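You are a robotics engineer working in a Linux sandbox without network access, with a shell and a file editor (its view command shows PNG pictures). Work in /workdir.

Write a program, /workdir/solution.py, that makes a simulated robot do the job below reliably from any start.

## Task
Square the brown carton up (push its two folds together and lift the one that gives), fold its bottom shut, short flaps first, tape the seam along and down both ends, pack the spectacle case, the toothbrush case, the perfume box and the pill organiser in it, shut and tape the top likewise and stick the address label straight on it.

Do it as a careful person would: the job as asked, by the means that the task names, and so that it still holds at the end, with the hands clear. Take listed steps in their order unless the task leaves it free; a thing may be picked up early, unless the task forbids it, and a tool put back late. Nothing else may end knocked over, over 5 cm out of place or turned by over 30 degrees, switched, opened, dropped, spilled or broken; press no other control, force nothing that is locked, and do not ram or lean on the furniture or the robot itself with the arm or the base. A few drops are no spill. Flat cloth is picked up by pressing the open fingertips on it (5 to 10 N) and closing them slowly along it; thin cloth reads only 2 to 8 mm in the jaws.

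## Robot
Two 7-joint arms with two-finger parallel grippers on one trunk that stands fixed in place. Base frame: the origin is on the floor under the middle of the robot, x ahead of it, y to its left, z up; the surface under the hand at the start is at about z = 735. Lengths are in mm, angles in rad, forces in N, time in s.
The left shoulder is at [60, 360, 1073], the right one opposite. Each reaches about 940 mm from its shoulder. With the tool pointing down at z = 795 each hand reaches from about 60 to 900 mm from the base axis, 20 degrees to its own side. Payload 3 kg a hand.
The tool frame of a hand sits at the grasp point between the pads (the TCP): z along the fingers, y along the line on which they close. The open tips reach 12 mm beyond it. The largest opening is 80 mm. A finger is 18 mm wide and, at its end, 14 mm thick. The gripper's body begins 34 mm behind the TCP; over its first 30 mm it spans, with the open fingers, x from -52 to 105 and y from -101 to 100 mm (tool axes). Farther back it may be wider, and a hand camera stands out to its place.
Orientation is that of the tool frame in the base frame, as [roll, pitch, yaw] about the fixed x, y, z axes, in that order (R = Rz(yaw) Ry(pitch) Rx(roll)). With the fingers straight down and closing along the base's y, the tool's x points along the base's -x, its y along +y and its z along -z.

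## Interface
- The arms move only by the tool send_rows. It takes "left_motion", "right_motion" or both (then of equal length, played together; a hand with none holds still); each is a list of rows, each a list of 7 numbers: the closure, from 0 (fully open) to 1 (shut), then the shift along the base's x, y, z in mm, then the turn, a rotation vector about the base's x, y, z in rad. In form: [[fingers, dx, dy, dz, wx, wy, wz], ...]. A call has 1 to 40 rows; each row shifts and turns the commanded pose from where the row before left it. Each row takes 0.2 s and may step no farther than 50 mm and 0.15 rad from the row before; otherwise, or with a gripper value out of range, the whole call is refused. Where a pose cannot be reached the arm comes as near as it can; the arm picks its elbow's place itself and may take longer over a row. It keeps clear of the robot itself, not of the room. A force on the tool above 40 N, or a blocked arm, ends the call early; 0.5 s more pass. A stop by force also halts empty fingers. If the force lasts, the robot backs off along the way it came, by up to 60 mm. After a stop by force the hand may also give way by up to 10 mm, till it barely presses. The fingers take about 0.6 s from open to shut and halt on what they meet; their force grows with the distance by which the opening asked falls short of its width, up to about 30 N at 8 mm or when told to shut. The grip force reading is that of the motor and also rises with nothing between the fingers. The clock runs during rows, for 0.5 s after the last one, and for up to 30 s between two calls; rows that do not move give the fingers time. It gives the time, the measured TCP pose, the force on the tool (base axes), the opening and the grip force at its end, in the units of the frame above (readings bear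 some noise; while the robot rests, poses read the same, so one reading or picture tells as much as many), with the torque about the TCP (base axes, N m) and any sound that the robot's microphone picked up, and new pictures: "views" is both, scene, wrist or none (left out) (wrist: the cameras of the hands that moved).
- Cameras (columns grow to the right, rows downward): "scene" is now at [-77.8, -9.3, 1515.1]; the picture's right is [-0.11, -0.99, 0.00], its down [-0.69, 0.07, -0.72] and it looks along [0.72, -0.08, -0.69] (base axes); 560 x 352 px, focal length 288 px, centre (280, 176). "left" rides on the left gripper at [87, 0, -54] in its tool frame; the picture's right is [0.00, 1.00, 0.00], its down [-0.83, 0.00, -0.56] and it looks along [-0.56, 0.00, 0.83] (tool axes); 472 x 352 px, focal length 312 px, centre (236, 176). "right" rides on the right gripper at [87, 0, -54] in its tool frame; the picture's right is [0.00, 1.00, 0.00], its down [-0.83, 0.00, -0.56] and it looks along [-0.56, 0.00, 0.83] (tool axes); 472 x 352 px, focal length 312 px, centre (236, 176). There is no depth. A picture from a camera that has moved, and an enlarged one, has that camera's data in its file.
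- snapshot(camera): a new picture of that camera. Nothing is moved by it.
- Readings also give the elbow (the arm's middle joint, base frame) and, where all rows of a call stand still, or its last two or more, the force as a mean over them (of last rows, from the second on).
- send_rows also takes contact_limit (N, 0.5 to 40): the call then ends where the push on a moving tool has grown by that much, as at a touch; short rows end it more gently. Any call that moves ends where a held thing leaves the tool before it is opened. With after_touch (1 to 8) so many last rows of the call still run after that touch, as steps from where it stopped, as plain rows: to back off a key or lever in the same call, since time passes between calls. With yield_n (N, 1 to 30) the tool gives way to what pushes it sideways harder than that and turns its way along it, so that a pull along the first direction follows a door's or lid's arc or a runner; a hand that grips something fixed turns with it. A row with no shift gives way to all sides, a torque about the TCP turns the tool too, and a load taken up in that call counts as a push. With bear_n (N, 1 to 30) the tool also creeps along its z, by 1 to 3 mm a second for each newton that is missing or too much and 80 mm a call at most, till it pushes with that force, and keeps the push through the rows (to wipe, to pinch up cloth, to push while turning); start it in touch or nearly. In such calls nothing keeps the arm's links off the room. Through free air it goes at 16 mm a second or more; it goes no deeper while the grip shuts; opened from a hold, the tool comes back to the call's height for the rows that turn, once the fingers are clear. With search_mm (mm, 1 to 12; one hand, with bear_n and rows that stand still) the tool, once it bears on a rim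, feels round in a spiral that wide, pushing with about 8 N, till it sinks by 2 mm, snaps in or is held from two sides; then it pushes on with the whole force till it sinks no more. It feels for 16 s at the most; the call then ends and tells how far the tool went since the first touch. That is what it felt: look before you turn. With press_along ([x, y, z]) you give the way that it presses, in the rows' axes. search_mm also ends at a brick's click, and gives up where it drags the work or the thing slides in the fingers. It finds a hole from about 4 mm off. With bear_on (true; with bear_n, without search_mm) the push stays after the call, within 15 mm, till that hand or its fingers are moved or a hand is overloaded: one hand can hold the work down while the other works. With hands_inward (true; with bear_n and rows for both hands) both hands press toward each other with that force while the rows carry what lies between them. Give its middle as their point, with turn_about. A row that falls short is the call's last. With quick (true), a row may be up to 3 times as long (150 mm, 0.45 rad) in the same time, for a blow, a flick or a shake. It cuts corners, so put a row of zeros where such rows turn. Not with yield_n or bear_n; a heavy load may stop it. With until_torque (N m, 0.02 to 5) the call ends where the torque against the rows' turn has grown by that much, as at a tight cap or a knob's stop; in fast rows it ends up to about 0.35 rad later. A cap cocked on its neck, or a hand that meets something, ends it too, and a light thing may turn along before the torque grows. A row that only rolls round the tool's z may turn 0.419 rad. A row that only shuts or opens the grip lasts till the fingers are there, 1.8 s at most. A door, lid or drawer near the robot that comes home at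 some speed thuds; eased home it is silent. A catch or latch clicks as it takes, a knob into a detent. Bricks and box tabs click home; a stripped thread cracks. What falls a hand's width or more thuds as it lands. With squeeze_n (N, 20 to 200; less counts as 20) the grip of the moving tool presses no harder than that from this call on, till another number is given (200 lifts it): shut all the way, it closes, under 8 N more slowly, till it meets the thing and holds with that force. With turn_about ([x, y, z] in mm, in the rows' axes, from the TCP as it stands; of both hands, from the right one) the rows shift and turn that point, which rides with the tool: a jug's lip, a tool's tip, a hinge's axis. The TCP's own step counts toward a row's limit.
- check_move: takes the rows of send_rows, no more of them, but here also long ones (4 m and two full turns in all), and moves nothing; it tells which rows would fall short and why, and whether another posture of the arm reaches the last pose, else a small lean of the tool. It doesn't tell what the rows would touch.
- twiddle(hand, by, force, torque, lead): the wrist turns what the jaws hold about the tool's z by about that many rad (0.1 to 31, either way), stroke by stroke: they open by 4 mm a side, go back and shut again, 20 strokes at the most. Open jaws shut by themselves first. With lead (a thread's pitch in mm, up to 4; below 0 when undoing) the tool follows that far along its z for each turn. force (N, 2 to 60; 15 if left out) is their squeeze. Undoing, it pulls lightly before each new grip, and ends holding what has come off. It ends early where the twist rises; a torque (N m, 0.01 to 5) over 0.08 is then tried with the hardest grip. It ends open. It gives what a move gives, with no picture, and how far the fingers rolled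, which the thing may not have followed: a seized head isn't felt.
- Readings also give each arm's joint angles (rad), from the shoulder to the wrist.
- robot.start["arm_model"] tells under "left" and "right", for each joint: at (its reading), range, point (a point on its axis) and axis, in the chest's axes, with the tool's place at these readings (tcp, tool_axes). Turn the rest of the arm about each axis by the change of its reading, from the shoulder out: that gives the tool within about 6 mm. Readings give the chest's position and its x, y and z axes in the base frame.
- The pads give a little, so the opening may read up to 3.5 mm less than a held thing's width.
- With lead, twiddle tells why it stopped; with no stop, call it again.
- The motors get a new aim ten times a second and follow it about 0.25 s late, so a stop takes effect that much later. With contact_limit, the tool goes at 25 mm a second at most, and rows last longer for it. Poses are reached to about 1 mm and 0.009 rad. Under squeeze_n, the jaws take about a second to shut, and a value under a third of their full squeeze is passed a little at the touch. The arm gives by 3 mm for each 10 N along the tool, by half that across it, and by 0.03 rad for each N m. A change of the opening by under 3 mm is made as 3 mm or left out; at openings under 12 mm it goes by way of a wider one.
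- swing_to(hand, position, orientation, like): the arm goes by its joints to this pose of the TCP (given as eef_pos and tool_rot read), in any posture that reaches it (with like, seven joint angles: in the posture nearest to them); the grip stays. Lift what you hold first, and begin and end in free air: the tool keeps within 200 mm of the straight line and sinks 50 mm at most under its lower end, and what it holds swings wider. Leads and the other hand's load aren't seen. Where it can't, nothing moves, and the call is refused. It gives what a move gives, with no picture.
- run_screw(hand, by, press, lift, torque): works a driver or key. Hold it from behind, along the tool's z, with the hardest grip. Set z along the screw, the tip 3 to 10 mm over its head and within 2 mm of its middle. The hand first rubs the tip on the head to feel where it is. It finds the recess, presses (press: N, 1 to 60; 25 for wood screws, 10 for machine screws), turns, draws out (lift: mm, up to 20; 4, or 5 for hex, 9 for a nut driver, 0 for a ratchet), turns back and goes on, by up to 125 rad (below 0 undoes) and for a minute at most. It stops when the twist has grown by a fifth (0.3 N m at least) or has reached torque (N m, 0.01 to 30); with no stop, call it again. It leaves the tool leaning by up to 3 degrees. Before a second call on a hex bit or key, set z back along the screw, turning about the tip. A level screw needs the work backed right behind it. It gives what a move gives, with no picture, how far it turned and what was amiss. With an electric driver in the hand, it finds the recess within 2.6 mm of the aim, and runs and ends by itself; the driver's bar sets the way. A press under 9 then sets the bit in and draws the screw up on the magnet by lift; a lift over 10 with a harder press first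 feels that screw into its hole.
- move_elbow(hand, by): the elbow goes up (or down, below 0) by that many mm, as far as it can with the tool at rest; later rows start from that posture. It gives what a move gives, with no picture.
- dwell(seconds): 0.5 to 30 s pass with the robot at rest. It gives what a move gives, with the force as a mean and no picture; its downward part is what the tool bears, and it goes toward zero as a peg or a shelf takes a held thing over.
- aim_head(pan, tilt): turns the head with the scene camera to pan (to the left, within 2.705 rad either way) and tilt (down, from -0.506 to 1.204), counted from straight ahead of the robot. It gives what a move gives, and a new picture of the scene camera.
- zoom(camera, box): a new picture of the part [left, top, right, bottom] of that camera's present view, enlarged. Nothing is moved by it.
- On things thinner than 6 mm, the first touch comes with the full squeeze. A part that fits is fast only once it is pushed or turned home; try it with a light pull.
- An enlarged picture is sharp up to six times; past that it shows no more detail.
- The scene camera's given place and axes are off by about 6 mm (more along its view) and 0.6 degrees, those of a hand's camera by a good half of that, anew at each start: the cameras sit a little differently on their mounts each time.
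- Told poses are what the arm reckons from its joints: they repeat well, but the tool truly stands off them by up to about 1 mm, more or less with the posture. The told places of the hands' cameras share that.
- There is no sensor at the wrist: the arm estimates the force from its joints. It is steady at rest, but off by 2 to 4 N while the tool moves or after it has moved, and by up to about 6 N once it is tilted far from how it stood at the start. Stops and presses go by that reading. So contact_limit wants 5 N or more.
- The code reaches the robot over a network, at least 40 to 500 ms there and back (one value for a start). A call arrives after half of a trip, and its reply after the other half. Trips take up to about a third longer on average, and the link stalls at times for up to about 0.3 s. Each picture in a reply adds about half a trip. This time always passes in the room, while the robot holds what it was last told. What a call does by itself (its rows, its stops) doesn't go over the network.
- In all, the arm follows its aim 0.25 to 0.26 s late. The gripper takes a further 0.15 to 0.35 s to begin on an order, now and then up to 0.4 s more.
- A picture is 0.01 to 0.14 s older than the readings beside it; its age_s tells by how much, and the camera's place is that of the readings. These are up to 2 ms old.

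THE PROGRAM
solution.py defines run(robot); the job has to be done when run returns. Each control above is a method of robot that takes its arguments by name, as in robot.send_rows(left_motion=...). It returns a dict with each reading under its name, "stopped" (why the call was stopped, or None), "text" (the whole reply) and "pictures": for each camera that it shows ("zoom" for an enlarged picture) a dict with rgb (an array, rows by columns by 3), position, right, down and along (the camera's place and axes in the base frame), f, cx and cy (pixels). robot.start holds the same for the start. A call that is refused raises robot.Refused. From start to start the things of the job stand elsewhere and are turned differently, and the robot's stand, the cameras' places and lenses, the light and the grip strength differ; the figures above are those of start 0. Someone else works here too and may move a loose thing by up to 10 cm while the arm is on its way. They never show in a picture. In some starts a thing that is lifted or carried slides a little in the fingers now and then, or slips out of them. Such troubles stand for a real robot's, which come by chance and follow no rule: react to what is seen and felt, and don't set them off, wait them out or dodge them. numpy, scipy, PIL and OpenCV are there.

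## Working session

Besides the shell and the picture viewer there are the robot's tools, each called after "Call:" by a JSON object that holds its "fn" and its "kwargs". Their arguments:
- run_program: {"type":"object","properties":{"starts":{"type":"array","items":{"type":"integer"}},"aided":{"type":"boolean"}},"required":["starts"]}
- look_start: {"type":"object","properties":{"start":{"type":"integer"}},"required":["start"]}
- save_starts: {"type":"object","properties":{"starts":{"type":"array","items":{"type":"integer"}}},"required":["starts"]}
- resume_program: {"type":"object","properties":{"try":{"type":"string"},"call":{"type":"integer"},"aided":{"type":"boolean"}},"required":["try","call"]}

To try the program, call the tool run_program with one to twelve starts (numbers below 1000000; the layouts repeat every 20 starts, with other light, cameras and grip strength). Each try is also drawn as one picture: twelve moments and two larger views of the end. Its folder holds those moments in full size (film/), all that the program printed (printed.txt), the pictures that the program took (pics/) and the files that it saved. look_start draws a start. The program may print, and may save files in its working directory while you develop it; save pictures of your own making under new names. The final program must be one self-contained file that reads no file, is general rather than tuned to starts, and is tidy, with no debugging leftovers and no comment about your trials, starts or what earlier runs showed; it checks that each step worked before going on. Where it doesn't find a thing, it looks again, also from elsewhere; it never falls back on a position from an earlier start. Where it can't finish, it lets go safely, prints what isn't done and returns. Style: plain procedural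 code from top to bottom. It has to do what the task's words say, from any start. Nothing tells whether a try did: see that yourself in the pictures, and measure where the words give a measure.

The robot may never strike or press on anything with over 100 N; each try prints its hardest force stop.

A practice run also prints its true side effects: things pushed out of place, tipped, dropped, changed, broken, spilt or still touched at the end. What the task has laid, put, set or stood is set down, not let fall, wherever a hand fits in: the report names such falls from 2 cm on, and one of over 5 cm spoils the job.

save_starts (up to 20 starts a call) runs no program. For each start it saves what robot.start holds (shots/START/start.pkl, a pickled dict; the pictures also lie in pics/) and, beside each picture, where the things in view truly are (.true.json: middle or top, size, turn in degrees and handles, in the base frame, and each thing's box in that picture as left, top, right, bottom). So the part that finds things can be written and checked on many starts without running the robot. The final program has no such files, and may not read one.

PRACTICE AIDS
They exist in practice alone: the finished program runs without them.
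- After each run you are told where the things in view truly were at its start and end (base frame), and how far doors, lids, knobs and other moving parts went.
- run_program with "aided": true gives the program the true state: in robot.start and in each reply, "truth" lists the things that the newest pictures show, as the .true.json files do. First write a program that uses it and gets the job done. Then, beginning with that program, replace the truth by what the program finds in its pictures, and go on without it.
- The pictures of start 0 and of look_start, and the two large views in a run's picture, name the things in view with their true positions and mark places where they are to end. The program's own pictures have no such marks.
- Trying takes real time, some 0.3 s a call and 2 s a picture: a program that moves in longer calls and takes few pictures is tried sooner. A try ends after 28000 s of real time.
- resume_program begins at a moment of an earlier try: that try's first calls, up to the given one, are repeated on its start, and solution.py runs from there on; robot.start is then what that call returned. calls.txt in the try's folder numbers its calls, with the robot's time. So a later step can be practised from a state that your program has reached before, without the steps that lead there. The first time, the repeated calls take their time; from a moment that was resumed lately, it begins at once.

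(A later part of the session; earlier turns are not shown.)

```bash
cd /workdir && wc src/*.py && cat src/a_base.py src/b_kin.py src/c_models.py
```

```text
   99   462  3163 src/a_base.py
  108   851  5302 src/b_kin.py
   69   587  3678 src/c_models.py
  193  1271  9846 src/d_see.py
  195  1784 11016 src/e_routes.py
  158   804  6449 src/f_move.py
  126   776  5894 src/g_look.py
  414  2349 18579 src/h_steps.py
   10    73   658 src/z_run.py
 1372  8957 64585 total
"""Make up a flat carton, pack it, tape it and label it with two arms.

Lengths are in mm, forces in N, joint angles in rad and all other angles in degrees.
A pose is (position, rotation matrix); a waypoint may add the closure of the fingers.
Things are modelled as sets of boxes, which serve both to find them in pictures and to keep clear of them.
"""
from itertools import product

import cv2
import numpy as np
from scipy.optimize import least_squares
from scipy.spatial.transform import Rotation

HANDS = ('left', 'right')
UP = np.array([0., 0., 1.])
TABLE, TABLE_LENGTH = 735., 1100.

# The latest readings, the commanded poses and what is known of the cameras and the things.
S = {}


# ---------------------------------------------------------------- geometry

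def vec(*values):
    return np.array(values, float)


def unit(v):
    return v / np.linalg.norm(v)


def sin(angle):
    return np.sin(np.radians(angle))


def cos(angle):
    return np.cos(np.radians(angle))


def turn(axis, angle):
    return Rotation.from_rotvec(unit(axis) * np.radians(angle)).as_matrix()


def heading(yaw):
    """The level direction of this yaw and the one to its right."""
    return vec(cos(yaw), sin(yaw), 0), vec(sin(yaw), -cos(yaw), 0)


def wrap(angle, period=180):
    return (angle + period / 2) % period - period / 2


def tool(z, side):
    """Tool orientation with the fingers along z and the camera toward side."""
    z = unit(z)
    x = unit(side - z * (side @ z))
    return np.column_stack([x, np.cross(z, x), z])


def other_way(route):
    """The same route with the two fingers swapped."""
    return [(w[0], w[1] * vec(-1, -1, 1), *w[2:]) for w in route]


def between(a, b, step, angle):
    """Poses from a (left out) to b in steps of at most step mm and angle rad."""
    shift, spin = b[0] - a[0], Rotation.from_matrix(b[1] @ a[1].T).as_rotvec()
    n = int(max(np.linalg.norm(shift) / step, np.linalg.norm(spin) / angle)) + 1
    return [(a[0] + shift * s, Rotation.from_rotvec(spin * s).as_matrix() @ a[1]) for s in np.arange(1, n + 1) / n]


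def dense(route, step=40, angle=.15):
    return [route[0][:2]] + [p for a, b in zip(route, route[1:]) for p in between(a, b, step, angle)]


CORNERS = np.array([[i, j, k] for i in (0, 1) for j in (0, 1) for k in (0, 1)], float)


def block(low, high, axes=np.eye(3), origin=0.):
    """The eight corners of the box from low to high, in axes given as rows."""
    return origin + (np.array(low) + CORNERS * np.subtract(high, low)) @ np.array(axes)


def stand(boxes, x, y, yaw):
    """Boxes given in a thing's own frame, put on the table at this place."""
    return np.array(boxes) @ turn(UP, yaw).T + vec(x, y, TABLE)


def distance(points, boxes):
    """How far each point lies outside the nearest of the boxes (below 0 inside)."""
    nearest = np.full(points.shape[:-1], 999.)
    for box in boxes:
        sides = box[[4, 2, 1]] - box[0]
        size = np.linalg.norm(sides, axis=1)
        out = np.abs((points - box.mean(0)) @ (sides.T / size)) - size / 2
        nearest = np.minimum(nearest, np.linalg.norm(np.maximum(out, 0), axis=-1) + np.minimum(out.max(-1), 0))
    return nearest


# ---------------------------------------------------------------- the arms' kinematics

LIMITS = np.array([[-2.862, 2.862], [-1.727, 1.727], [-2.862, 2.862], [.105, 3.036],
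                   [-2.862, 2.862], [-.575, 3.124], [-3.647, 2.076]])
SHOULDER = {'left': vec(60, 360, 1073), 'right': vec(60, -360, 1073)}
SENSE = {'left': vec(-1, 1, -1, 1, -1, 1, -1), 'right': np.ones(7)}
LINKS = np.array([[0, 0, 0], [0, 0, 0], [0, 0, 316], [82.5, 0, 0], [-82.5, 0, 384], [0, 0, 0], [-88, 0, 0]])
REST = vec(0, -.5, 0, 1.9, 0, 1.74, 0)
# Balls that fill an arm, as (link, centre, radius), and a hand without its fingers, as (centre, radius).
ARM_BALLS = [(2, (0, 0, 0), 58), (2, (0, 0, -100), 62), (3, (0, 68, 0), 50), (3, (0, -68, 0), 50),
             (3, (-82.5, 0, 80), 60), (4, (0, 0, -200), 62), (4, (0, 0, 0), 58), (4, (0, 85, 0), 48),
             (4, (0, -85, 0), 48), (6, (0, 0, -35), 50), (6, (0, 0, 60), 50)]
ARM_RADII = np.array([ball[2] for ball in ARM_BALLS])
HAND_BALLS = np.array([(0, y, z, r) for y in (-80, -54, -27, 0, 27, 54, 80) for z, r in ((-56, 23), (-80, 27))]
                      + [(-37, 0, -60, 15), (-37, 0, -80, 15), (55, 0, -68, 16), (86, 0, -62, 19)])


def about(axis, angles):
    matrix = np.zeros(np.shape(angles) + (3, 3))
    j, k = (axis + 1) % 3, (axis + 2) % 3
    matrix[..., axis, axis] = 1
    matrix[..., j, j] = matrix[..., k, k] = np.cos(angles)
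    matrix[..., k, j] = np.sin(angles)
    matrix[..., j, k] = -np.sin(angles)
    return matrix


def chain(hand, q):
    """The frames of the seven joints and of the tool, for any array of postures."""
    q = q * SENSE[hand]
    p, R, frames = SHOULDER[hand], np.eye(3), []
    for i in range(7):
        p = p + R @ LINKS[i]
        R = R @ about(1 if i % 2 else 2, q[..., i])
        frames.append((p + 0 * R[..., 0], R))
    return frames + [(p + 207 * R[..., 2], R)]


def arm_balls(hand, q):
    frames = chain(hand, q)
    return np.stack([frames[i][0] + frames[i][1] @ vec(*centre) for i, centre, _ in ARM_BALLS], -2)


def hand_balls(p, R, closure=0.):
    """Rows of centre and radius that fill a hand with its fingers."""
    half = 40 * (1 - closure)
    fingers = [(0, side * (half + r - 1), z, r) for side in (1, -1) for z, r in ((5, 8), (-9, 10), (-24, 13))]
    balls = np.vstack([fingers, HAND_BALLS])
    return np.c_[p + balls[:, :3] @ R.T, balls[:, 3]]


def swept(route):
    """The balls of a hand all along a route."""
    return np.vstack([hand_balls(*route[0])] + [hand_balls(p, R, *b[2:]) for a, b in zip(route, route[1:]) for p, R in between(a, b, 12, .12)])


def specks(boxes):
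    """Balls of no size all over the boxes."""
    shares = np.mgrid[0:1:9j, 0:1:3j, 0:1:3j].reshape(3, -1).T
    return np.vstack([np.c_[box[0] + shares @ (box[[4, 2, 1]] - box[0]), 0 * shares[:, 0]] for box in boxes])


def room(balls, boxes, by=0.):
    """The least gap between the boxes and the balls, shifted by so much; it is exact up to 30 mm."""
    low = balls[balls[:, 2] - balls[:, 3] < np.max(boxes, axis=(0, 1))[2] + 30]
    return (distance(low[:, :3] + by, boxes) - low[:, 3]).min(initial=30)


def postures(hand, p, R, n=120):
    """All postures that reach a pose, for n angles of the last joint."""
    q7 = np.tile(np.linspace(-np.pi, np.pi, n, endpoint=False), 4)
    wrist_over, shoulder = np.repeat([0, 0, 1, 1], n), np.repeat([1, -1, 1, -1], n)
    R6 = R @ about(2, -q7)
    wrist = p - 207 * R[:, 2] + 88 * R6[..., 0] - SHOULDER[hand]
    a, b = 316 * 384 - 82.5 ** 2, 82.5 * 700
    with np.errstate(invalid='ignore', divide='ignore'):
        q4 = np.arctan2(b, a) + np.arccos(((wrist ** 2).sum(1) - 2 * 82.5 ** 2 - 316 ** 2 - 384 ** 2) / 2 / np.hypot(a, b))
        u = about(1, -q4) @ vec(82.5, 0, 316) + LINKS[4]
        w = np.einsum('nji,nj->ni', R6, wrist)
        q5 = np.arcsin(-w[:, 1] / u[:, 0])
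    q5 = np.where(wrist_over, np.pi - q5, q5)
    q6 = np.arctan2(u[:, 0] * np.cos(q5), u[:, 2]) - np.arctan2(w[:, 0], w[:, 2])
    z = R6 @ about(1, -q6) @ about(2, -q5) @ about(1, -q4)
    q1 = np.arctan2(shoulder * z[:, 1, 2], shoulder * z[:, 0, 2])
    q2 = shoulder * np.arccos(np.clip(z[:, 2, 2], -1, 1))
    q3 = np.arctan2(shoulder * z[:, 2, 1], -shoulder * z[:, 2, 0])
    q = np.stack([q1, q2, q3, q4, q5, q6, q7], 1) * SENSE[hand]
    q = wrap(q[np.isfinite(q).all(1)] - LIMITS.mean(1), 2 * np.pi) + LIMITS.mean(1)
    return q[((q > LIMITS[:, 0]) & (q < LIMITS[:, 1])).all(1)]


def track(hand, q, poses):
    """The joint paths (pose, posture, joint) that the arm takes along the poses from the postures q."""
    q, path = np.atleast_2d(q), []
    for p, R in poses:
        for _ in range(3):
            frames = chain(hand, q)
            tip, facing = frames[-1]
            axes = np.stack([frames[i][1][..., 1 if i % 2 else 2] * SENSE[hand][i] for i in range(7)], 1)
            arms = tip[:, None] - np.stack([frames[i][0] for i in range(7)], 1)
            J = np.concatenate([np.cross(axes, arms) / 1000, axes], 2)
            error = np.concatenate([(p - tip) / 1000, Rotation.from_matrix(R @ facing.transpose(0, 2, 1)).as_rotvec()], 1)
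            change = J @ np.linalg.solve(J.transpose(0, 2, 1) @ J + 1e-4 * np.eye(6), error[..., None])
            q = q + np.clip(change[..., 0], -.3, .3)
        path.append(q)


# ---------------------------------------------------------------- the things

# The carton: half its inside length and width, half the walls' height, the flaps' length, the card's thickness.
HALF_LONG, HALF_WIDE, HALF_HIGH, FLAP, CARD = 120., 85., 50.5, 85., 3.5
SHORT_HINGE = HALF_HIGH - CARD
# The height of the upper hinge line over the table, on the other flaps and on the closed bottom.
RIM = {False: 2 * HALF_HIGH + FLAP + .5, True: 2 * HALF_HIGH + CARD}
# The upper flaps' angles inward, from the right long one round by the short one ahead.
OPEN, TUCKED, SPREAD, SHUT = (0, 0, 0, 0), (0, 60, 0, 60), (-64, 0, -64, 0), (90, 90, 90, 90)
# The things to pack, in order: their size, and how much smaller their round edges make them look.
ITEMS = {'spectacle case': ((145, 52, 34), 10), 'perfume box': ((85, 45, 36), 2),
         'toothbrush case': ((185, 32, 26), 7), 'pill organiser': ((125, 34, 22), 5)}
LABEL_HEIGHT = 75.
# The tape gun lies on its side. Its frame: from the middle of the handle, x toward the roller, z up.
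GUN_HEIGHT = 29.
ROLLER = vec(236, -33, 0)
GUN = np.array([block((-57, -8, -15), (80, 8, 15)), block((59, -20, -29), (240, 12, -26)),
                block((0, -1, -25), (134, 1, 25), turn(UP, 59.7), vec(165, 64, 0))]
               + [block((-49, -13, -25), (49, 13, 25), turn(UP, a), vec(132, 27, 0)) for a in range(0, 180, 30)])


def panels(corners, hinge, lower, upper):
    """The walls round these four corners and their flaps, folded inward by the given angles (None for no flap)."""
    boxes = []
    for i in range(4):
        start, along = corners[i], corners[(i + 1) % 4] - corners[i]
        length = np.linalg.norm(along)
        along = along / length
        out = np.cross(along, hinge)
        boxes.append(block((0, 0, -HALF_HIGH), (length, CARD, HALF_HIGH), (along, out, hinge), start))
        for way, angle in ((-hinge, lower[i]), (hinge, upper[i])):
            if angle is not None:
                axes = along, out * cos(angle) + way * sin(angle), way * cos(angle) - out * sin(angle)
                boxes.append(block((2.5, 0, 0), (length - 2.5, CARD, FLAP), axes, start + way * (SHORT_HINGE if i % 2 else HALF_HIGH)))
    return np.array(boxes)


def flat_carton(x, y, yaw):
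    """The carton lying flat about the middle between its folds; its own y runs to the fold that lies on the table."""
    low, lifted = CARD, CARD + 2 * HALF_WIDE * sin(2)
    corners = [vec(0, 205, low), vec(0, -35, low), vec(0, -205, lifted), vec(0, 35, lifted)]
    return stand(panels(corners, vec(-1, 0, 0), [0] * 4, [0] * 4), x, y, yaw)


def carton(x, y, yaw, right=0., ahead=0., left=0., behind=0., shear=0., upright=False):
    """The standing carton, its seam along yaw, with the angles of its upper flaps."""
    z, lean = RIM[upright] - HALF_HIGH, HALF_WIDE * sin(shear)
    corners = [vec(a * HALF_LONG + b * lean, b * HALF_WIDE * cos(shear), z) for a, b in ((-1, -1), (1, -1), (1, 1), (-1, 1))]
    return stand(panels(corners, UP, [90 if upright else 0] * 4, [right, ahead, left, behind]), x, y, yaw)


def brick(x, y, yaw, size):
    return stand([block((-size[0] / 2, -size[1] / 2, 0), (size[0] / 2, size[1] / 2, size[2]))], x, y, yaw)


def gun(x, y, yaw):
    return stand(GUN + UP * GUN_HEIGHT, x, y, yaw)


def label(x, y, yaw, height=LABEL_HEIGHT):
    """The label, its long side along yaw."""
    return stand([block((-57, -38, height - .3), (57, 38, height))], x, y, yaw)


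def feeder(x, y, yaw):
    """The feeder under the label at this place, with the label's free end."""
    return stand([block((-33, -60, 0), (85, 60, LABEL_HEIGHT)), block((-57, -38, LABEL_HEIGHT - 3), (0, 38, LABEL_HEIGHT))], x, y, yaw)
```

```bash
cd /workdir && cat src/d_see.py src/e_routes.py src/f_move.py
```

```text
# ---------------------------------------------------------------- pictures

# Colours against the table's grey, as (least hue, most hue, least saturation, most saturation, least brightness).
COLOURS = {'carton': (15, 48, .25, 9, .08), 'tape': (20, 47, .78, 9, .1), 'gun': (-15, 50, .52, 9, .08),
           'hub': (-20, 17, .45, 9, .12),
           'spectacle case': (-170, -105, .22, 9, .1), 'perfume box': (-55, 4, .12, .55, .45),
           'toothbrush case': (155, 205, .32, 9, .1), 'pill organiser': (46, 75, .65, 9, .2),
           'label': (-180, 180, 0, .2, 1.35)}


def project(view, points, mount=None):
    """Pixels and depths of points; mount is the camera's error as a shift and a rotation vector."""
    mount = S['mount'][view['camera']] if mount is None else mount
    local = ((points - view['position']) @ view['axes'].T - mount[:3]) @ Rotation.from_rotvec(mount[3:]).as_matrix()
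    depth = np.maximum(local[..., 2:], 5.)
    return view['f'] * local[..., :2] / depth + vec(view['cx'] - .5, view['cy'] - .5), depth[..., 0]


def on_level(view, pixel, z):
    """Where the ray through a pixel meets the height z."""
    mount = S['mount'][view['camera']]
    ray = vec(pixel[0] + .5 - view['cx'], pixel[1] + .5 - view['cy'], view['f'])
    ray = Rotation.from_rotvec(mount[3:]).apply(ray) @ view['axes']
    origin = view['position'] + mount[:3] @ view['axes']
    return origin + ray * (z - origin[2]) / min(ray[2], -1e-6)


def sample(image, pixels):
    """An image's values at these pixels, and nan outside it."""
    grid = np.clip(pixels, -9, 9999).astype(np.float32).reshape(-1, 1 if pixels.ndim < 3 else pixels.shape[-2], 2)
    values = cv2.remap(image.astype(np.float32), grid, None, cv2.INTER_LINEAR, borderValue=(np.nan,) * 3)
    return values.reshape(pixels.shape[:-1] + image.shape[2:])


def silhouette(view, boxes):
    image = np.zeros(view['rgb'].shape[:2], np.uint8)
    for pixels in project(view, boxes)[0]:
        cv2.fillConvexPoly(image, cv2.convexHull(np.clip(pixels * 8, -1e5, 1e5).astype(np.int32)), 1, shift=3)
    return image


def hidden_by_robot(view):
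    """The pixels that the robot itself covers."""
    hidden = np.zeros(view['rgb'].shape[:2], np.uint8)
    for hand in HANDS:
        p, R = pose(hand)
        half = S[hand + '_width'] / 2
        fingers = [block((-11, side * (half - 1), -36), (11, side * (half + thick), tip), R.T, p)
                   for side in (1, -1) for thick, tip in ((18, 14), (30, -12))]
        hidden |= silhouette(view, np.array(fingers))
        if hand == view['camera']:
            continue
        arm = np.c_[arm_balls(hand, joints(hand)), ARM_RADII]
        limbs = [np.linspace(arm[i], arm[j], 6) for i, j in ((0, 1), (4, 5), (5, 7), (5, 8), (6, 9), (9, 10))]
        balls = np.vstack(limbs + [arm, hand_balls(p, R)[6:]])
        for pixel, depth, radius in zip(*project(view, balls[:, :3]), balls[:, 3]):
            if depth > radius and np.abs(pixel).max() < 1e4:
                cv2.circle(hidden, (int(pixel[0]), int(pixel[1])), int(view['f'] * (radius + 6) / depth), 1, -1)
    return hidden > 0


def make_view(camera, picture):
    view = dict(picture, camera=camera, axes=np.array([picture[k] for k in ('right', 'down', 'along')], float))
    view['hidden'] = hidden_by_robot(view)
    return view


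def set_white(views):
    """Take a camera's grey from the middle of the table."""
    near, right, left = S['table']
    grid = np.mgrid[near + 20:near + 340:40j, right + 230:left - 100:60j].reshape(2, -1).T
    points = np.c_[grid, np.full(len(grid), TABLE)]
    colours = np.vstack([sample(np.where(v['hidden'][..., None], np.nan, v['rgb']), project(v, points)[0]) for v in views])
    logs = np.log(colours[np.isfinite(colours).all(1)] + 5)
    greys = logs[np.ptp(logs, axis=1) < .28]
    white = np.median(greys if len(greys) > 20 else logs, axis=0)
    for reach in (.2, .12, .08):
        off = logs - white
        near = (np.ptp(off, axis=1) < reach) & (np.abs(off[:, 1]) < .3)
        white = np.median(logs[near], axis=0) if near.any() else white
    S['white'][views[0]['camera']] = np.exp(white) - 5


def mask(view, colour):
    """Which pixels have this colour."""
    if colour not in view:
        light = cv2.GaussianBlur(view['rgb'].astype(np.float32), (0, 0), .8) / S['white'][view['camera']]
        r, g, b = np.log(light + .02).transpose(2, 0, 1)
        x, y = (2 * r - g - b) / 6 ** .5, (g - b) / 2 ** .5
        hue0, hue1, pale, deep, dark = COLOURS[colour]
        saturation = np.hypot(x, y)
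        view[colour] = (((np.degrees(np.arctan2(y, x)) - hue0) % 360 <= hue1 - hue0) & (saturation >= pale) & (saturation < deep)
                        & (light.max(2) > dark))
    return view[colour]


def outline(view, boxes, colour, reach):
    """Match points on the outline of the boxes with the nearest border of the colour, within reach mm.

    Gives the points (as two corners and a share), the normals in mm a pixel, the matched pixels and the number tried.
    """
    pixels = project(view, boxes)[0]
    ends, shares = [], []
    for k, corners in enumerate(pixels):
        hull = cv2.convexHull(corners.astype(np.float32), returnPoints=False)[:, 0]
        for i, j in zip(hull, np.roll(hull, -1)):
            n = min(int(np.linalg.norm(corners[j] - corners[i]) / 5), 150)
            ends += [(8 * k + i, 8 * k + j)] * n
            shares += list((np.arange(n) + .5) / n)
    ends, shares = np.array(ends + [(0, 7)]), np.array(shares + [.5])[:, None]
    a, b = boxes.reshape(-1, 3)[ends.T]
    at, depth = project(view, a + (b - a) * shares)
    along = np.diff(pixels.reshape(-1, 2)[ends], axis=1)[:, 0]
    normal = along[:, ::-1] * vec(1, -1) / (np.linalg.norm(along, axis=1, keepdims=True) + 1e-9)
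    scale = depth / view['f']
    offsets = np.linspace(-1, 1, 41) * np.maximum(reach / scale, 2.5)[:, None]
    lines = at[:, None] + offsets[..., None] * normal[:, None]
    seen = (sample(silhouette(view, boxes), at + 2.5 * normal) < .1) & (sample(view['hidden'], lines).sum(1) == 0)
    profile = sample(cv2.GaussianBlur(mask(view, colour).astype(np.float32), (0, 0), 1), lines) - .5
    steps = (profile[:, :-1] >= 0) & (profile[:, 1:] < 0)
    rows, i = np.arange(len(at)), np.where(steps, np.abs(np.arange(40) - 19.5), 99).argmin(1)
    found = seen & steps[rows, i]
    part = profile[rows, i] / (profile[rows, i] - profile[rows, i + 1] + 1e-9)
    border = lines[rows, i] + part[:, None] * (lines[rows, i + 1] - lines[rows, i])
    return ends[found], shares[found], (normal * scale[:, None])[found], border[found], seen.sum()


def fit(model, guess, spread, colour, views, reaches=(14, 8, 4), cameras=()):
    """Fit model(*values) to the borders of a colour, and with it the mounts of the named cameras.

    The values stay within about spread of the guess. Gives them and the share of the outline that matches.
    """
    n = len(guess)
    values = np.r_[guess, np.zeros(6 * len(cameras))]
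    prior = values.copy()
    spread = np.r_[spread, np.ravel([vec(4, 4, 7, .008, .008, .008) * (1 if c == 'scene' else .55) for c in cameras])]

    def errors(values):
        corners = model(*values[:n]).reshape(-1, 3)
        mounts = dict(zip(cameras, values[n:].reshape(-1, 6)))
        out = []
        for view, (ends, shares, normal, border, _) in zip(views, matches):
            a, b = corners[ends.T]
            out.append(((project(view, a + (b - a) * shares, mounts.get(view['camera']))[0] - border) * normal).sum(1))
        return np.concatenate(out)

    def cost(values):
        off = errors(values)
        return np.r_[np.sign(off) * np.sqrt(np.log1p((off * 4 / reach) ** 2)), 2 * (values - prior) / spread]

    for reach in reaches:
        matches = [outline(view, model(*values[:n]), colour, reach) for view in views]
        values = least_squares(cost, values, x_scale=spread, max_nfev=12).x
        S['mount'].update(zip(cameras, values[n:].reshape(-1, 6)))
    return values[:n], (np.abs(errors(values)) < 2.5).sum() / max(sum(match[4] for match in matches), 25)


def search(model, starts, colour, views):
    """From each start, shift and turn the model till it covers the most of the colour; the best come first."""
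    gains = [np.where(view['hidden'], 0, mask(view, colour) * 2 - 1).astype(np.int8) for view in views]

    def cover(values):
        boxes = model(*values)
        return sum((silhouette(view, boxes) * gain).sum() for view, gain in zip(views, gains))

    results = []
    for start in starts:
        values = np.array(start, float)
        best = cover(values)
        for step in (24, 12, 6, 3):
            for _ in range(8):
                trials = values + np.eye(3, len(values))[[0, 1, 2, 0, 1, 2]] * vec(1, 1, .6, -1, -1, -.6)[:, None] * step
                scores = [cover(trial) for trial in trials]
                if max(scores) <= best:
                    break
                values, best = trials[np.argmax(scores)], max(scores)
        results.append((best, values))
    return [values for _, values in sorted(results, key=lambda result: -result[0])]


def patches(view, colour, z, area):
    """The places, at height z, of the patches of a colour that are about area mm2 large in the picture."""
    image = cv2.morphologyEx((mask(view, colour) & ~view['hidden']).astype(np.uint8), cv2.MORPH_OPEN, np.ones((2, 2), np.uint8))
    _, _, stats, middles = cv2.connectedComponentsWithStats(image)
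    found = []
    for pixels, middle in zip(stats[1:, cv2.CC_STAT_AREA], middles[1:]):
        place = on_level(view, middle, z)
        ratio = pixels * (project(view, place)[1] / view['f']) ** 2 / area
        if .15 < ratio < 3 and 380 < place[0] < 1200 and abs(place[1]) < 850:
            found.append((abs(np.log(ratio)), place))
    return [place for _, place in sorted(found, key=lambda patch: patch[0])[:4]]


# ---------------------------------------------------------------- routes

def tip_at(point, z, side, closure):
    """The waypoint that puts the middle between the fingertips on a point."""
    R = tool(z, side)
    return point - 12 * R[:, 2], R, closure


def raised(waypoint, shift):
    return (waypoint[0] + shift, *waypoint[1:])


def carton_axes(place, upright):
    """The seam's direction u, the direction w to its right, and points from the middle of the upper hinge lines."""
    u, w = heading(place[2])
    return u, w, lambda a, b, h: vec(place[0], place[1], TABLE + RIM[upright] + h) + u * a + w * b


def squaring_routes(flat, goal):
    """Stages of (step, {hand: route}) that square the flat carton up and stand it at goal, bottom flaps up."""
    def pair(middle, frame, left, right, lean):
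        ways = []
        for side, offset in ((1, left), (-1, right)):
            R = frame @ turn(vec(1, 0, 0), -side * lean) @ tool(-UP, vec(0, side, 0))
            ways.append((middle + frame @ offset - R @ vec(-9, 0, 12), R, .45))
        return ways

    def folds(angle, push):
        """Where the two folds are when the walls have opened by this angle and the right fold has risen."""
        tilt = angle * .415
        return (vec(-12, 205 - 240 * (1 - cos(tilt)) - push, 3.5 + 240 * sin(tilt) + min(angle, 1)),
                vec(-12, -205 + 170 * (1 - cos(angle - tilt)) + push, 9 + 170 * sin(angle - tilt) - min(angle, 3)))

    def lying(angle, push, height=0):
        return pair(vec(flat[0], flat[1], TABLE + height), turn(UP, flat[2]), *folds(angle, push), 7)

    def carried(x, y, z, angle, lean, roll, yaw):
        half = np.sqrt(240 ** 2 + 170 ** 2 + 2 * 240 * 170 * cos(angle)) / 2 - 2
        return pair(vec(x, y, z), turn(UP, yaw) @ turn(vec(0, 1, 0), roll), vec(-12, half, 0), vec(-12, -half, 0), lean)

    start = vec(flat[0], flat[1], TABLE) + turn(UP, flat[2]) @ (sum(folds(60, 3)) / 2 * vec(0, 1, 1))
    air, down = vec(goal[0] - 50, goal[1] + 40, 950), vec(goal[0], goal[1], TABLE + HALF_HIGH + FLAP + .5)
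    yaw = goal[2] - 53
    keys = np.array([(*start, 60, 7, 0, flat[2]), (*(start + air)[:2] / 2, 940, 75, 50, 0, flat[2] / 2),
                     (*air, 85, 90, 0, 0), (*air, 95, 90, 90, 0), (*down + 26 * UP, 126, 90, 90, yaw),
                     (*down, 126, 90, 90, yaw), (*down, 60, 90, 90, yaw)])
    stages = [(45, [lying(0, -9, 130)]), (15, [lying(0, -9, 45), lying(0, -9, 10)]), (5, [lying(0, -9)]), (4, [lying(0, 7)]),
              (5, [lying(6, 7), lying(12, 7), lying(20, 6), lying(28, 5)]), (10, [lying(45, 4), lying(60, 3)])]
    for a, b, n in zip(keys, keys[1:], (16, 12, 20, 14, 5, 20)):
        stages.append((45, [carried(*key) for key in np.linspace(a, b, n + 1)[1:]]))
    stages.append((45, [[raised(way, 150 * UP) for way in stages[-1][1][-1]]]))
    return [(step, {hand: [both[i] for both in ways] for i, hand in enumerate(HANDS)}) for step, ways in stages]


def tucking_route(hand, place, side):
    """One hand's part in bending a short bottom flap far inward, where it keeps the carton square."""
    u, w, at = carton_axes(place, False)
    out = u * np.sign(u[1]) * (1 if hand == 'left' else -1)

    def finger(angle):
        lean = np.interp(angle, [-20, 30, 128], [14, 20, 32])
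        point = at(0, -26 * side, -CARD) + out * HALF_LONG + 46 * (UP * cos(angle) - out * sin(angle))
        point += (out * cos(angle) + UP * sin(angle)) * (CARD + 14 * abs(cos(angle + lean)))
        return tip_at(point, -out * sin(lean) - UP * cos(lean), w * side, 1.)

    above = raised(finger(-20), 70 * UP)
    return [above] + [finger(a) for a in (*np.linspace(-20, 128, 20), 110, 90, 70, 50)] + [above]


def dragging_routes(place, goal, upright, flaps):
    """Routes that pinch one of the flaps (0 to 3, standing up) and drag the carton to goal, clear of the table's edge."""
    routes = []
    spin = wrap(goal[2] - place[2])
    for flap in flaps:
        def pinch(share, height, closure):
            x, y, yaw = place + share * vec(goal[0] - place[0], goal[1] - place[1], spin)
            inside = S['table'][0] + 118 - 2 * abs(yaw - 90) if 0 < share < 1 and not upright else 0
            u, w, at = carton_axes((max(x, inside), y, yaw), upright)
            if flap % 2:
                return at((2 - flap) * (HALF_LONG + CARD / 2), 0, 60 + height), tool(-UP, w), closure
            return at(0, (1 - flap) * (HALF_WIDE + CARD / 2), 67 + height), tool(-UP, u), closure

        route = [pinch(0, 90, .4), pinch(0, 0, .4)] + [pinch(s, 0, 1) for s in np.linspace(0, 1, 9)] + [pinch(1, 0, .4), pinch(1, 90, .4)]
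        routes += [route, other_way(route)]
    return routes


def closing_routes(place, upright, flaps):
    """The parts of both hands in shutting the upper flaps, which stand at these angles."""
    u, w, at = carton_axes(place, upright)
    far, near = flaps[0], flaps[2]

    def level(depth, b, h, closure, pitch, roll=0):
        side = UP * cos(roll) - w * sin(roll)
        return tip_at(at(HALF_LONG - depth, b, h), -u * cos(pitch) - side * sin(pitch), side, closure)

    def pinch(angle, closure, depth=33):
        return level(depth, HALF_WIDE - 68 * sin(angle) + 1.75 * cos(angle), 68 * cos(angle) + 1.75 * sin(angle), closure, 8, angle)

    def straddle(depth, b, h):
        return tip_at(at(depth + 40 - HALF_LONG, b, h) + 9 * leaning[:, 0], leaning[:, 2], w, 0.)

    def above(a, b, h):
        return tip_at(at(a, b, h), -UP, -u, 0.)

    def hook(angle, depth, gap):
        """One open finger behind the near long flap, depth below its edge."""
        edge = at(50, -HALF_WIDE, 0) + (w * sin(angle) + UP * cos(angle)) * FLAP - (w * cos(angle) - UP * sin(angle)) * CARD
        back, across = w * sin(angle * .45) + UP * cos(angle * .45), w * cos(angle * .45) - UP * sin(angle * .45)
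        return tip_at(edge + across * (40 - gap) - back * depth, -back, -u, 0.)

    leaning = tool(w * sin(25) - UP * cos(25), w)
    near_short = [(-15, 10, 130), (-15, 10, 62), (-3, 10, 62), (29, 10, 55), (52, 6, 35), (56, 6, 29)]
    far_short = [(-25, 130), (-15, 58), (0, 58), (34, 54), (34, 25), (34, -8)]
    held = straddle(80, 2, -6)
    return {
        'shorts': {'left': [level(d, 40, h + 8.5, 1., 15) for d, h in far_short], 'right': [straddle(*x) for x in near_short]},
        'hold shorts': {'right': [straddle(63, 2, 11), straddle(80, 2, 7), held]},
        'reach long': {'left': [level(-20, 40, 25, 1., 15), pinch(far, .3, -20), pinch(far, .3)]},
        'first long': {'left': [pinch(a, 1.) for a in np.linspace(far, 62, int((62 - far) / 8) + 1)]},
        'cross over': {'right': [raised(held, UP * h - w * 15) for h in (25, 125)] + [above(50, -57, 120)] * int(near < -20)
                       + [hook(near, -35, 16), hook(near, 22, 16)]},
        'second long': {'right': [hook(a, 16 - a / 10, 0) for a in np.arange(near + 10, -4, 10)]
                        + [above(50, 70 * sin(a) - 3.5 * cos(a) - 45, 70 * cos(a) + 3.5 * sin(a)) for a in (10, 20, 32, 43)] + [above(50, 0, 36)]},
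        'let go': {'left': [pinch(62, .75), pinch(62, .75, -20)]},
        'press': {'right': [above(50, 0, 3)]},
        'reach seam': {'left': [level(-20, 0, 40, 0., 20), level(30, 0, 25, 0., 20)]},
        'take over': {'left': [level(30, 0, 3, 0., 20)]},
        'shift': {'right': [above(50, 0, 40), above(-85, 0, 40), above(-85, 0, 10)]},
        'press again': {'right': [above(-85, 0, -1)]}}


def hold(place, upright, beside, height):
    """The left hand's waypoint over the shut flaps: across the seam, or beside the way of the tape gun."""
    u, w, at = carton_axes(place, upright)
    a, b, bearing, lean, closure = (60, 60, 18, 45, .4) if beside else (58, -2, 42, 24, 0.)
    out = w * cos(bearing) + u * sin(bearing)
    return tip_at(at(a, b, height + 2 + 9 * sin(lean)), -out * sin(lean) - UP * cos(lean), out, closure)


# The right hand's pose in the tape gun's frame, and the arm's posture at the beginning of a strip.
GUN_GRASP = vec(56, 0, 2.5), tool(vec(sin(28), 0, -cos(28)), vec(1, 0, 0))
TAPING_POSTURE = vec(1.35, .75, -1.5, 1.8, 1.86, .91, -1.52)


def taping_routes(place, upright):
    """Stages of (step, route) that roll the gun up one end, along the seam, down the other end and back."""
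    u, w, at = carton_axes(place, upright)

    def roller(a, h, tilt):
        nose = -u * sin(tilt) - UP * cos(tilt)
        frame = np.column_stack([nose, np.cross(-w, nose), -w])
        return at(a, 0, h) + frame @ (GUN_GRASP[0] - ROLLER), frame @ GUN_GRASP[1], 1.

    stages = [(45, [(-160, 130, -10)]), (20, [(-160, 70, -25), (-150, -66, -25)]), (8, [(-140, -66, -25)]),
              (4, [(-126, -62, -25), (-124, -35, -25), (-123, -3, -25)]),
              (5, [(-127, 14, -25), (-121, 18, -25), (-111, 16, -25), (-100, 11, -20)]), (8, [(-60, 11, 0)]),
              (12, [(60, 11, 15), (110, 11, 38)]), (6, [(122, 12, 50), (132, 10, 56), (137, 2, 58), (136, -7, 58)]),
              (5, [(127, -10, 58), (125, -30, 58), (123, -62, 58)]), (20, [(170, -50, 50), (170, 60, 45)]),
              (30, [(60, 80, 15), (-160, 130, -10)])]
    return [(step, [roller(*x) for x in ways]) for step, ways in stages]


def turning_route(hand, place, goal):
    """One hand's part in turning the carton over about a diagonal, with a corner between its fingers."""
    def corner(middle, bearing, roll, pitch, gap):
        axis = heading(bearing)[0]
        out = axis if hand == 'left' else -axis
        z = -out * cos(pitch) - UP * sin(pitch)
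        return tip_at(middle + out * (135.3 + gap + 9 * sin(pitch)), z, turn(axis, roll) @ -UP, .55)

    first, last = (place[2] - 32.8) % 180, 92
    start, end = vec(place[0], place[1], TABLE + 126), vec(goal[0], goal[1], TABLE + 74)
    air = (start + end) / 2 + UP * 116
    return ([corner(start + 110 * UP, first, 0, 15, 50), corner(start, first, 0, 15, 30)]
            + [corner(start + h * UP, first, 0, 15, -3) for h in (0, 15)]
            + [corner(air, (first + last) / 2, roll, 0, -3) for roll in range(0, 181, 15)]
            + [corner(end + h * UP, last, 180, 15, gap) for h, gap in ((15, -3), (0, -3), (0, 35), (110, 55))])


def spreading_route(hand, place, upright):
    """One hand's part in bending a long flap far outward, so that it stays out of the way."""
    u, w, at = carton_axes(place, upright)
    out = w * np.sign(w[1]) * (1 if hand == 'left' else -1)
    near = out[0] < 0

    def finger(angle):
        lean = np.interp(angle, [0, 60, 130], [30, 10, 10] if near else [0, -5, -5])
        point = at(0, 0, 0) + out * (HALF_WIDE - max(0, lean - angle) * .3) + np.interp(angle, [0, 60], [65, 55]) * (out * sin(angle) + UP * cos(angle))
        return tip_at(point + (UP * sin(angle) - out * cos(angle)) * 9 * abs(cos(angle + lean)), -out * sin(lean) - UP * cos(lean), out, 1.)

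    return ([raised(finger(-10), 90 * UP + out * 80 * near), raised(finger(-10), 45 * UP)]
            + [finger(a) for a in (-10, 15, 30, 45, 60, 75, 90, 110, 130, 110, 90, 60)] + [raised(finger(60), 120 * UP)])


# ---------------------------------------------------------------- moving

def call(name, **arguments):
    reply = getattr(S['robot'], name)(**arguments)
    S.update(reply)
    return reply


def pose(hand):
    return vec(*S[hand + '_eef_pos']), Rotation.from_euler('xyz', S[hand + '_tool_rot']).as_matrix()


def joints(hand):
    return vec(*S[hand + '_joint angles'])


def other(hand):
    return HANDS[hand == 'left']


def move(routes, step=45, angle=.14, **options):
    """Play the hands' routes together. True if it ended at a touch that was asked for; any other stop is an error."""
    rows, aim = {hand: [] for hand in routes}, dict(S['aim'])
    for ways in zip(*routes.values()):
        changes = {}
        for hand, way in zip(routes, ways):
            changes[hand] = np.r_[way[0] - aim[hand][0], Rotation.from_matrix(way[1] @ aim[hand][1].T).as_rotvec()]
            aim[hand] = way[:2]
            S['closure'][hand] = way[2] if len(way) > 2 else S['closure'][hand]
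        n = int(max(max(np.linalg.norm(c[:3]) / step, np.linalg.norm(c[3:]) / angle) for c in changes.values()) - 1e-6) + 1
        for hand in routes:
            rows[hand] += [np.r_[S['closure'][hand], changes[hand] / n].tolist()] * n
    count = len(rows[hand])
    for part in np.array_split(np.arange(count), (count + 39) // 40):
        stopped = call('send_rows', **{hand + '_motion': rows[hand][part[0]:part[-1] + 1] for hand in routes}, **options)['stopped']
        if stopped:
            break
    for hand in routes:
        S['aim'][hand] = pose(hand) if stopped or 'bear_n' in options else aim[hand]
    if stopped and 'contact_limit' not in options:
        raise RuntimeError('a move was stopped: ' + stopped)
    return bool(stopped)


def go(hand, *route, **options):
    return move({hand: route}, **options)


def shift(hand, by, **options):
    return go(hand, raised(S['aim'][hand], by), **options)


def grip(hand, closure, **options):
    go(hand, (*S['aim'][hand], closure), **options)
    return S[hand + '_width']


def bear_down(hand, force):
    """Press down and keep the push while the other hand works."""
    go(hand, *[S['aim'][hand]] * 8, bear_n=force, press_along=[0, 0, -1], bear_on=True)


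def crowding(gap, wanted):
    return 10 * np.clip(1 - gap / wanted, 0, None) ** 2


def room_boxes():
    """The wall to the right of the table and the door frame that stands out from it."""
    near, right, _ = S['table']
    return [block((-500, right - 500, 0), (1500, right - 15, 2500)), block((-500, right - 500, 0), (near + 10, right + 105, 2500))]


def strain(hand, q, avoid=()):
    """How near the postures come to the joints' limits, the room, the things and the balls to avoid."""
    margin = np.minimum(q - LIMITS[:, 0], LIMITS[:, 1] - q)
    margin[..., 3] = np.minimum(margin[..., 3], q[..., 3] - .45)
    balls = arm_balls(hand, q)
    boxes = room_boxes() + [box for name in ('carton', 'label') for box in S['boxes'].get(name, ())]
    gap = np.minimum(distance(balls, boxes), balls[..., 2] - TABLE - 45) - ARM_RADII
    cost = crowding(margin, .35).sum(-1) + crowding(gap.min(-1), 30)
    if len(avoid):
        squares = (balls ** 2).sum(-1)[..., None] - 2 * balls @ avoid[:, :3].T + (avoid[:, :3] ** 2).sum(1)
        cost += crowding(((np.sqrt(np.maximum(squares, 0)) - avoid[:, 3]).min(-1) - ARM_RADII).min(-1), 50)
    return cost


def plan(hand, routes, avoid=(), like=None):
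    """The easiest of the routes, as (cost, the posture to begin it in, route)."""
    best = (np.inf, None, None)
    for route in routes:
        poses = dense(route)
        q = postures(hand, *poses[0])
        if len(q):
            path = track(hand, q, poses)
            miss = np.linalg.norm(chain(hand, path)[-1][0] - np.array([p for p, _ in poses])[:, None], axis=-1)
            cost = (strain(hand, path, avoid) + miss ** 2).max(0)
            if like is None:
                cost += .5 * (path[..., 1:3] ** 2).sum(-1).mean(0) + .05 * ((q - REST) ** 2).sum(1)
            else:
                cost += 10 * ((q - like) ** 2).sum(1)
            if cost.min() < best[0]:
                best = (cost.min(), q[cost.argmin()], route)
    return best


def swing_straight(hand, q, splits=3):
    """Go to a posture by the joints, in halves where the whole way is refused."""
    p, R = chain(hand, q)[-1]
    try:
        reply = call('swing_to', hand=hand, position=p.tolist(), orientation=Rotation.from_matrix(R).as_euler('xyz').tolist(), like=q.tolist())
    except S['robot'].Refused:
        if not splits:
            raise RuntimeError('the %s arm cannot swing there' % hand)
        swing_straight(hand, (joints(hand) + q) / 2, splits - 1)
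        return swing_straight(hand, q, splits - 1)
    S['aim'][hand] = pose(hand)
    if reply['stopped']:
        raise RuntimeError('a swing was stopped: ' + reply['stopped'])


def swing(hand, q):
    """Go to a posture, by way of higher ones if the straight way comes near something."""
    def higher(q):
        p, R = chain(hand, q)[-1]
        return np.clip(track(hand, q, between((p, R), (p + 120 * UP, R), 40, 1))[-1, 0], LIMITS[:, 0] + .1, LIMITS[:, 1] - .1)

    def cost(way):
        path = np.vstack([np.linspace(a, b, 14)[1:] for a, b in zip([now] + way, way)])
        fingers = np.vstack([hand_balls(p, R) for p, R in zip(*chain(hand, path)[-1])])
        apart = np.linalg.norm(fingers[:, None, :3] - arm[:, :3], axis=-1) - fingers[:, 3:] - arm[:, 3]
        return strain(hand, path, arm).max() + crowding(min(room(fingers, boxes), apart.min()), 30) + .5 * len(way)

    now = joints(hand)
    if np.abs(q - now).max() < .02:
        return
    arm = np.vstack([np.c_[arm_balls(other(hand), joints(other(hand))), ARM_RADII], hand_balls(*pose(other(hand)))])
    boxes = room_boxes() + things()
    ways = [[q], [higher(q), q], [higher(now), q], [higher(now), higher(q), q], [REST, q], [higher(now), REST, higher(q), q]]
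    for posture in min(ways, key=cost):
        if np.abs(posture - joints(hand)).max() > .01:
            swing_straight(hand, posture)


def enter(hand, routes, **options):
    """Swing to the beginning of the easiest route and give that route."""
    cost, q, route = plan(hand, routes, **options)
    if cost > 100:
        raise RuntimeError('out of the reach of the %s arm' % hand)
    swing(hand, q)
    go(hand, route[0])
    return route


def rest(*hands):
    for hand in hands or HANDS:
        swing(hand, REST)
```

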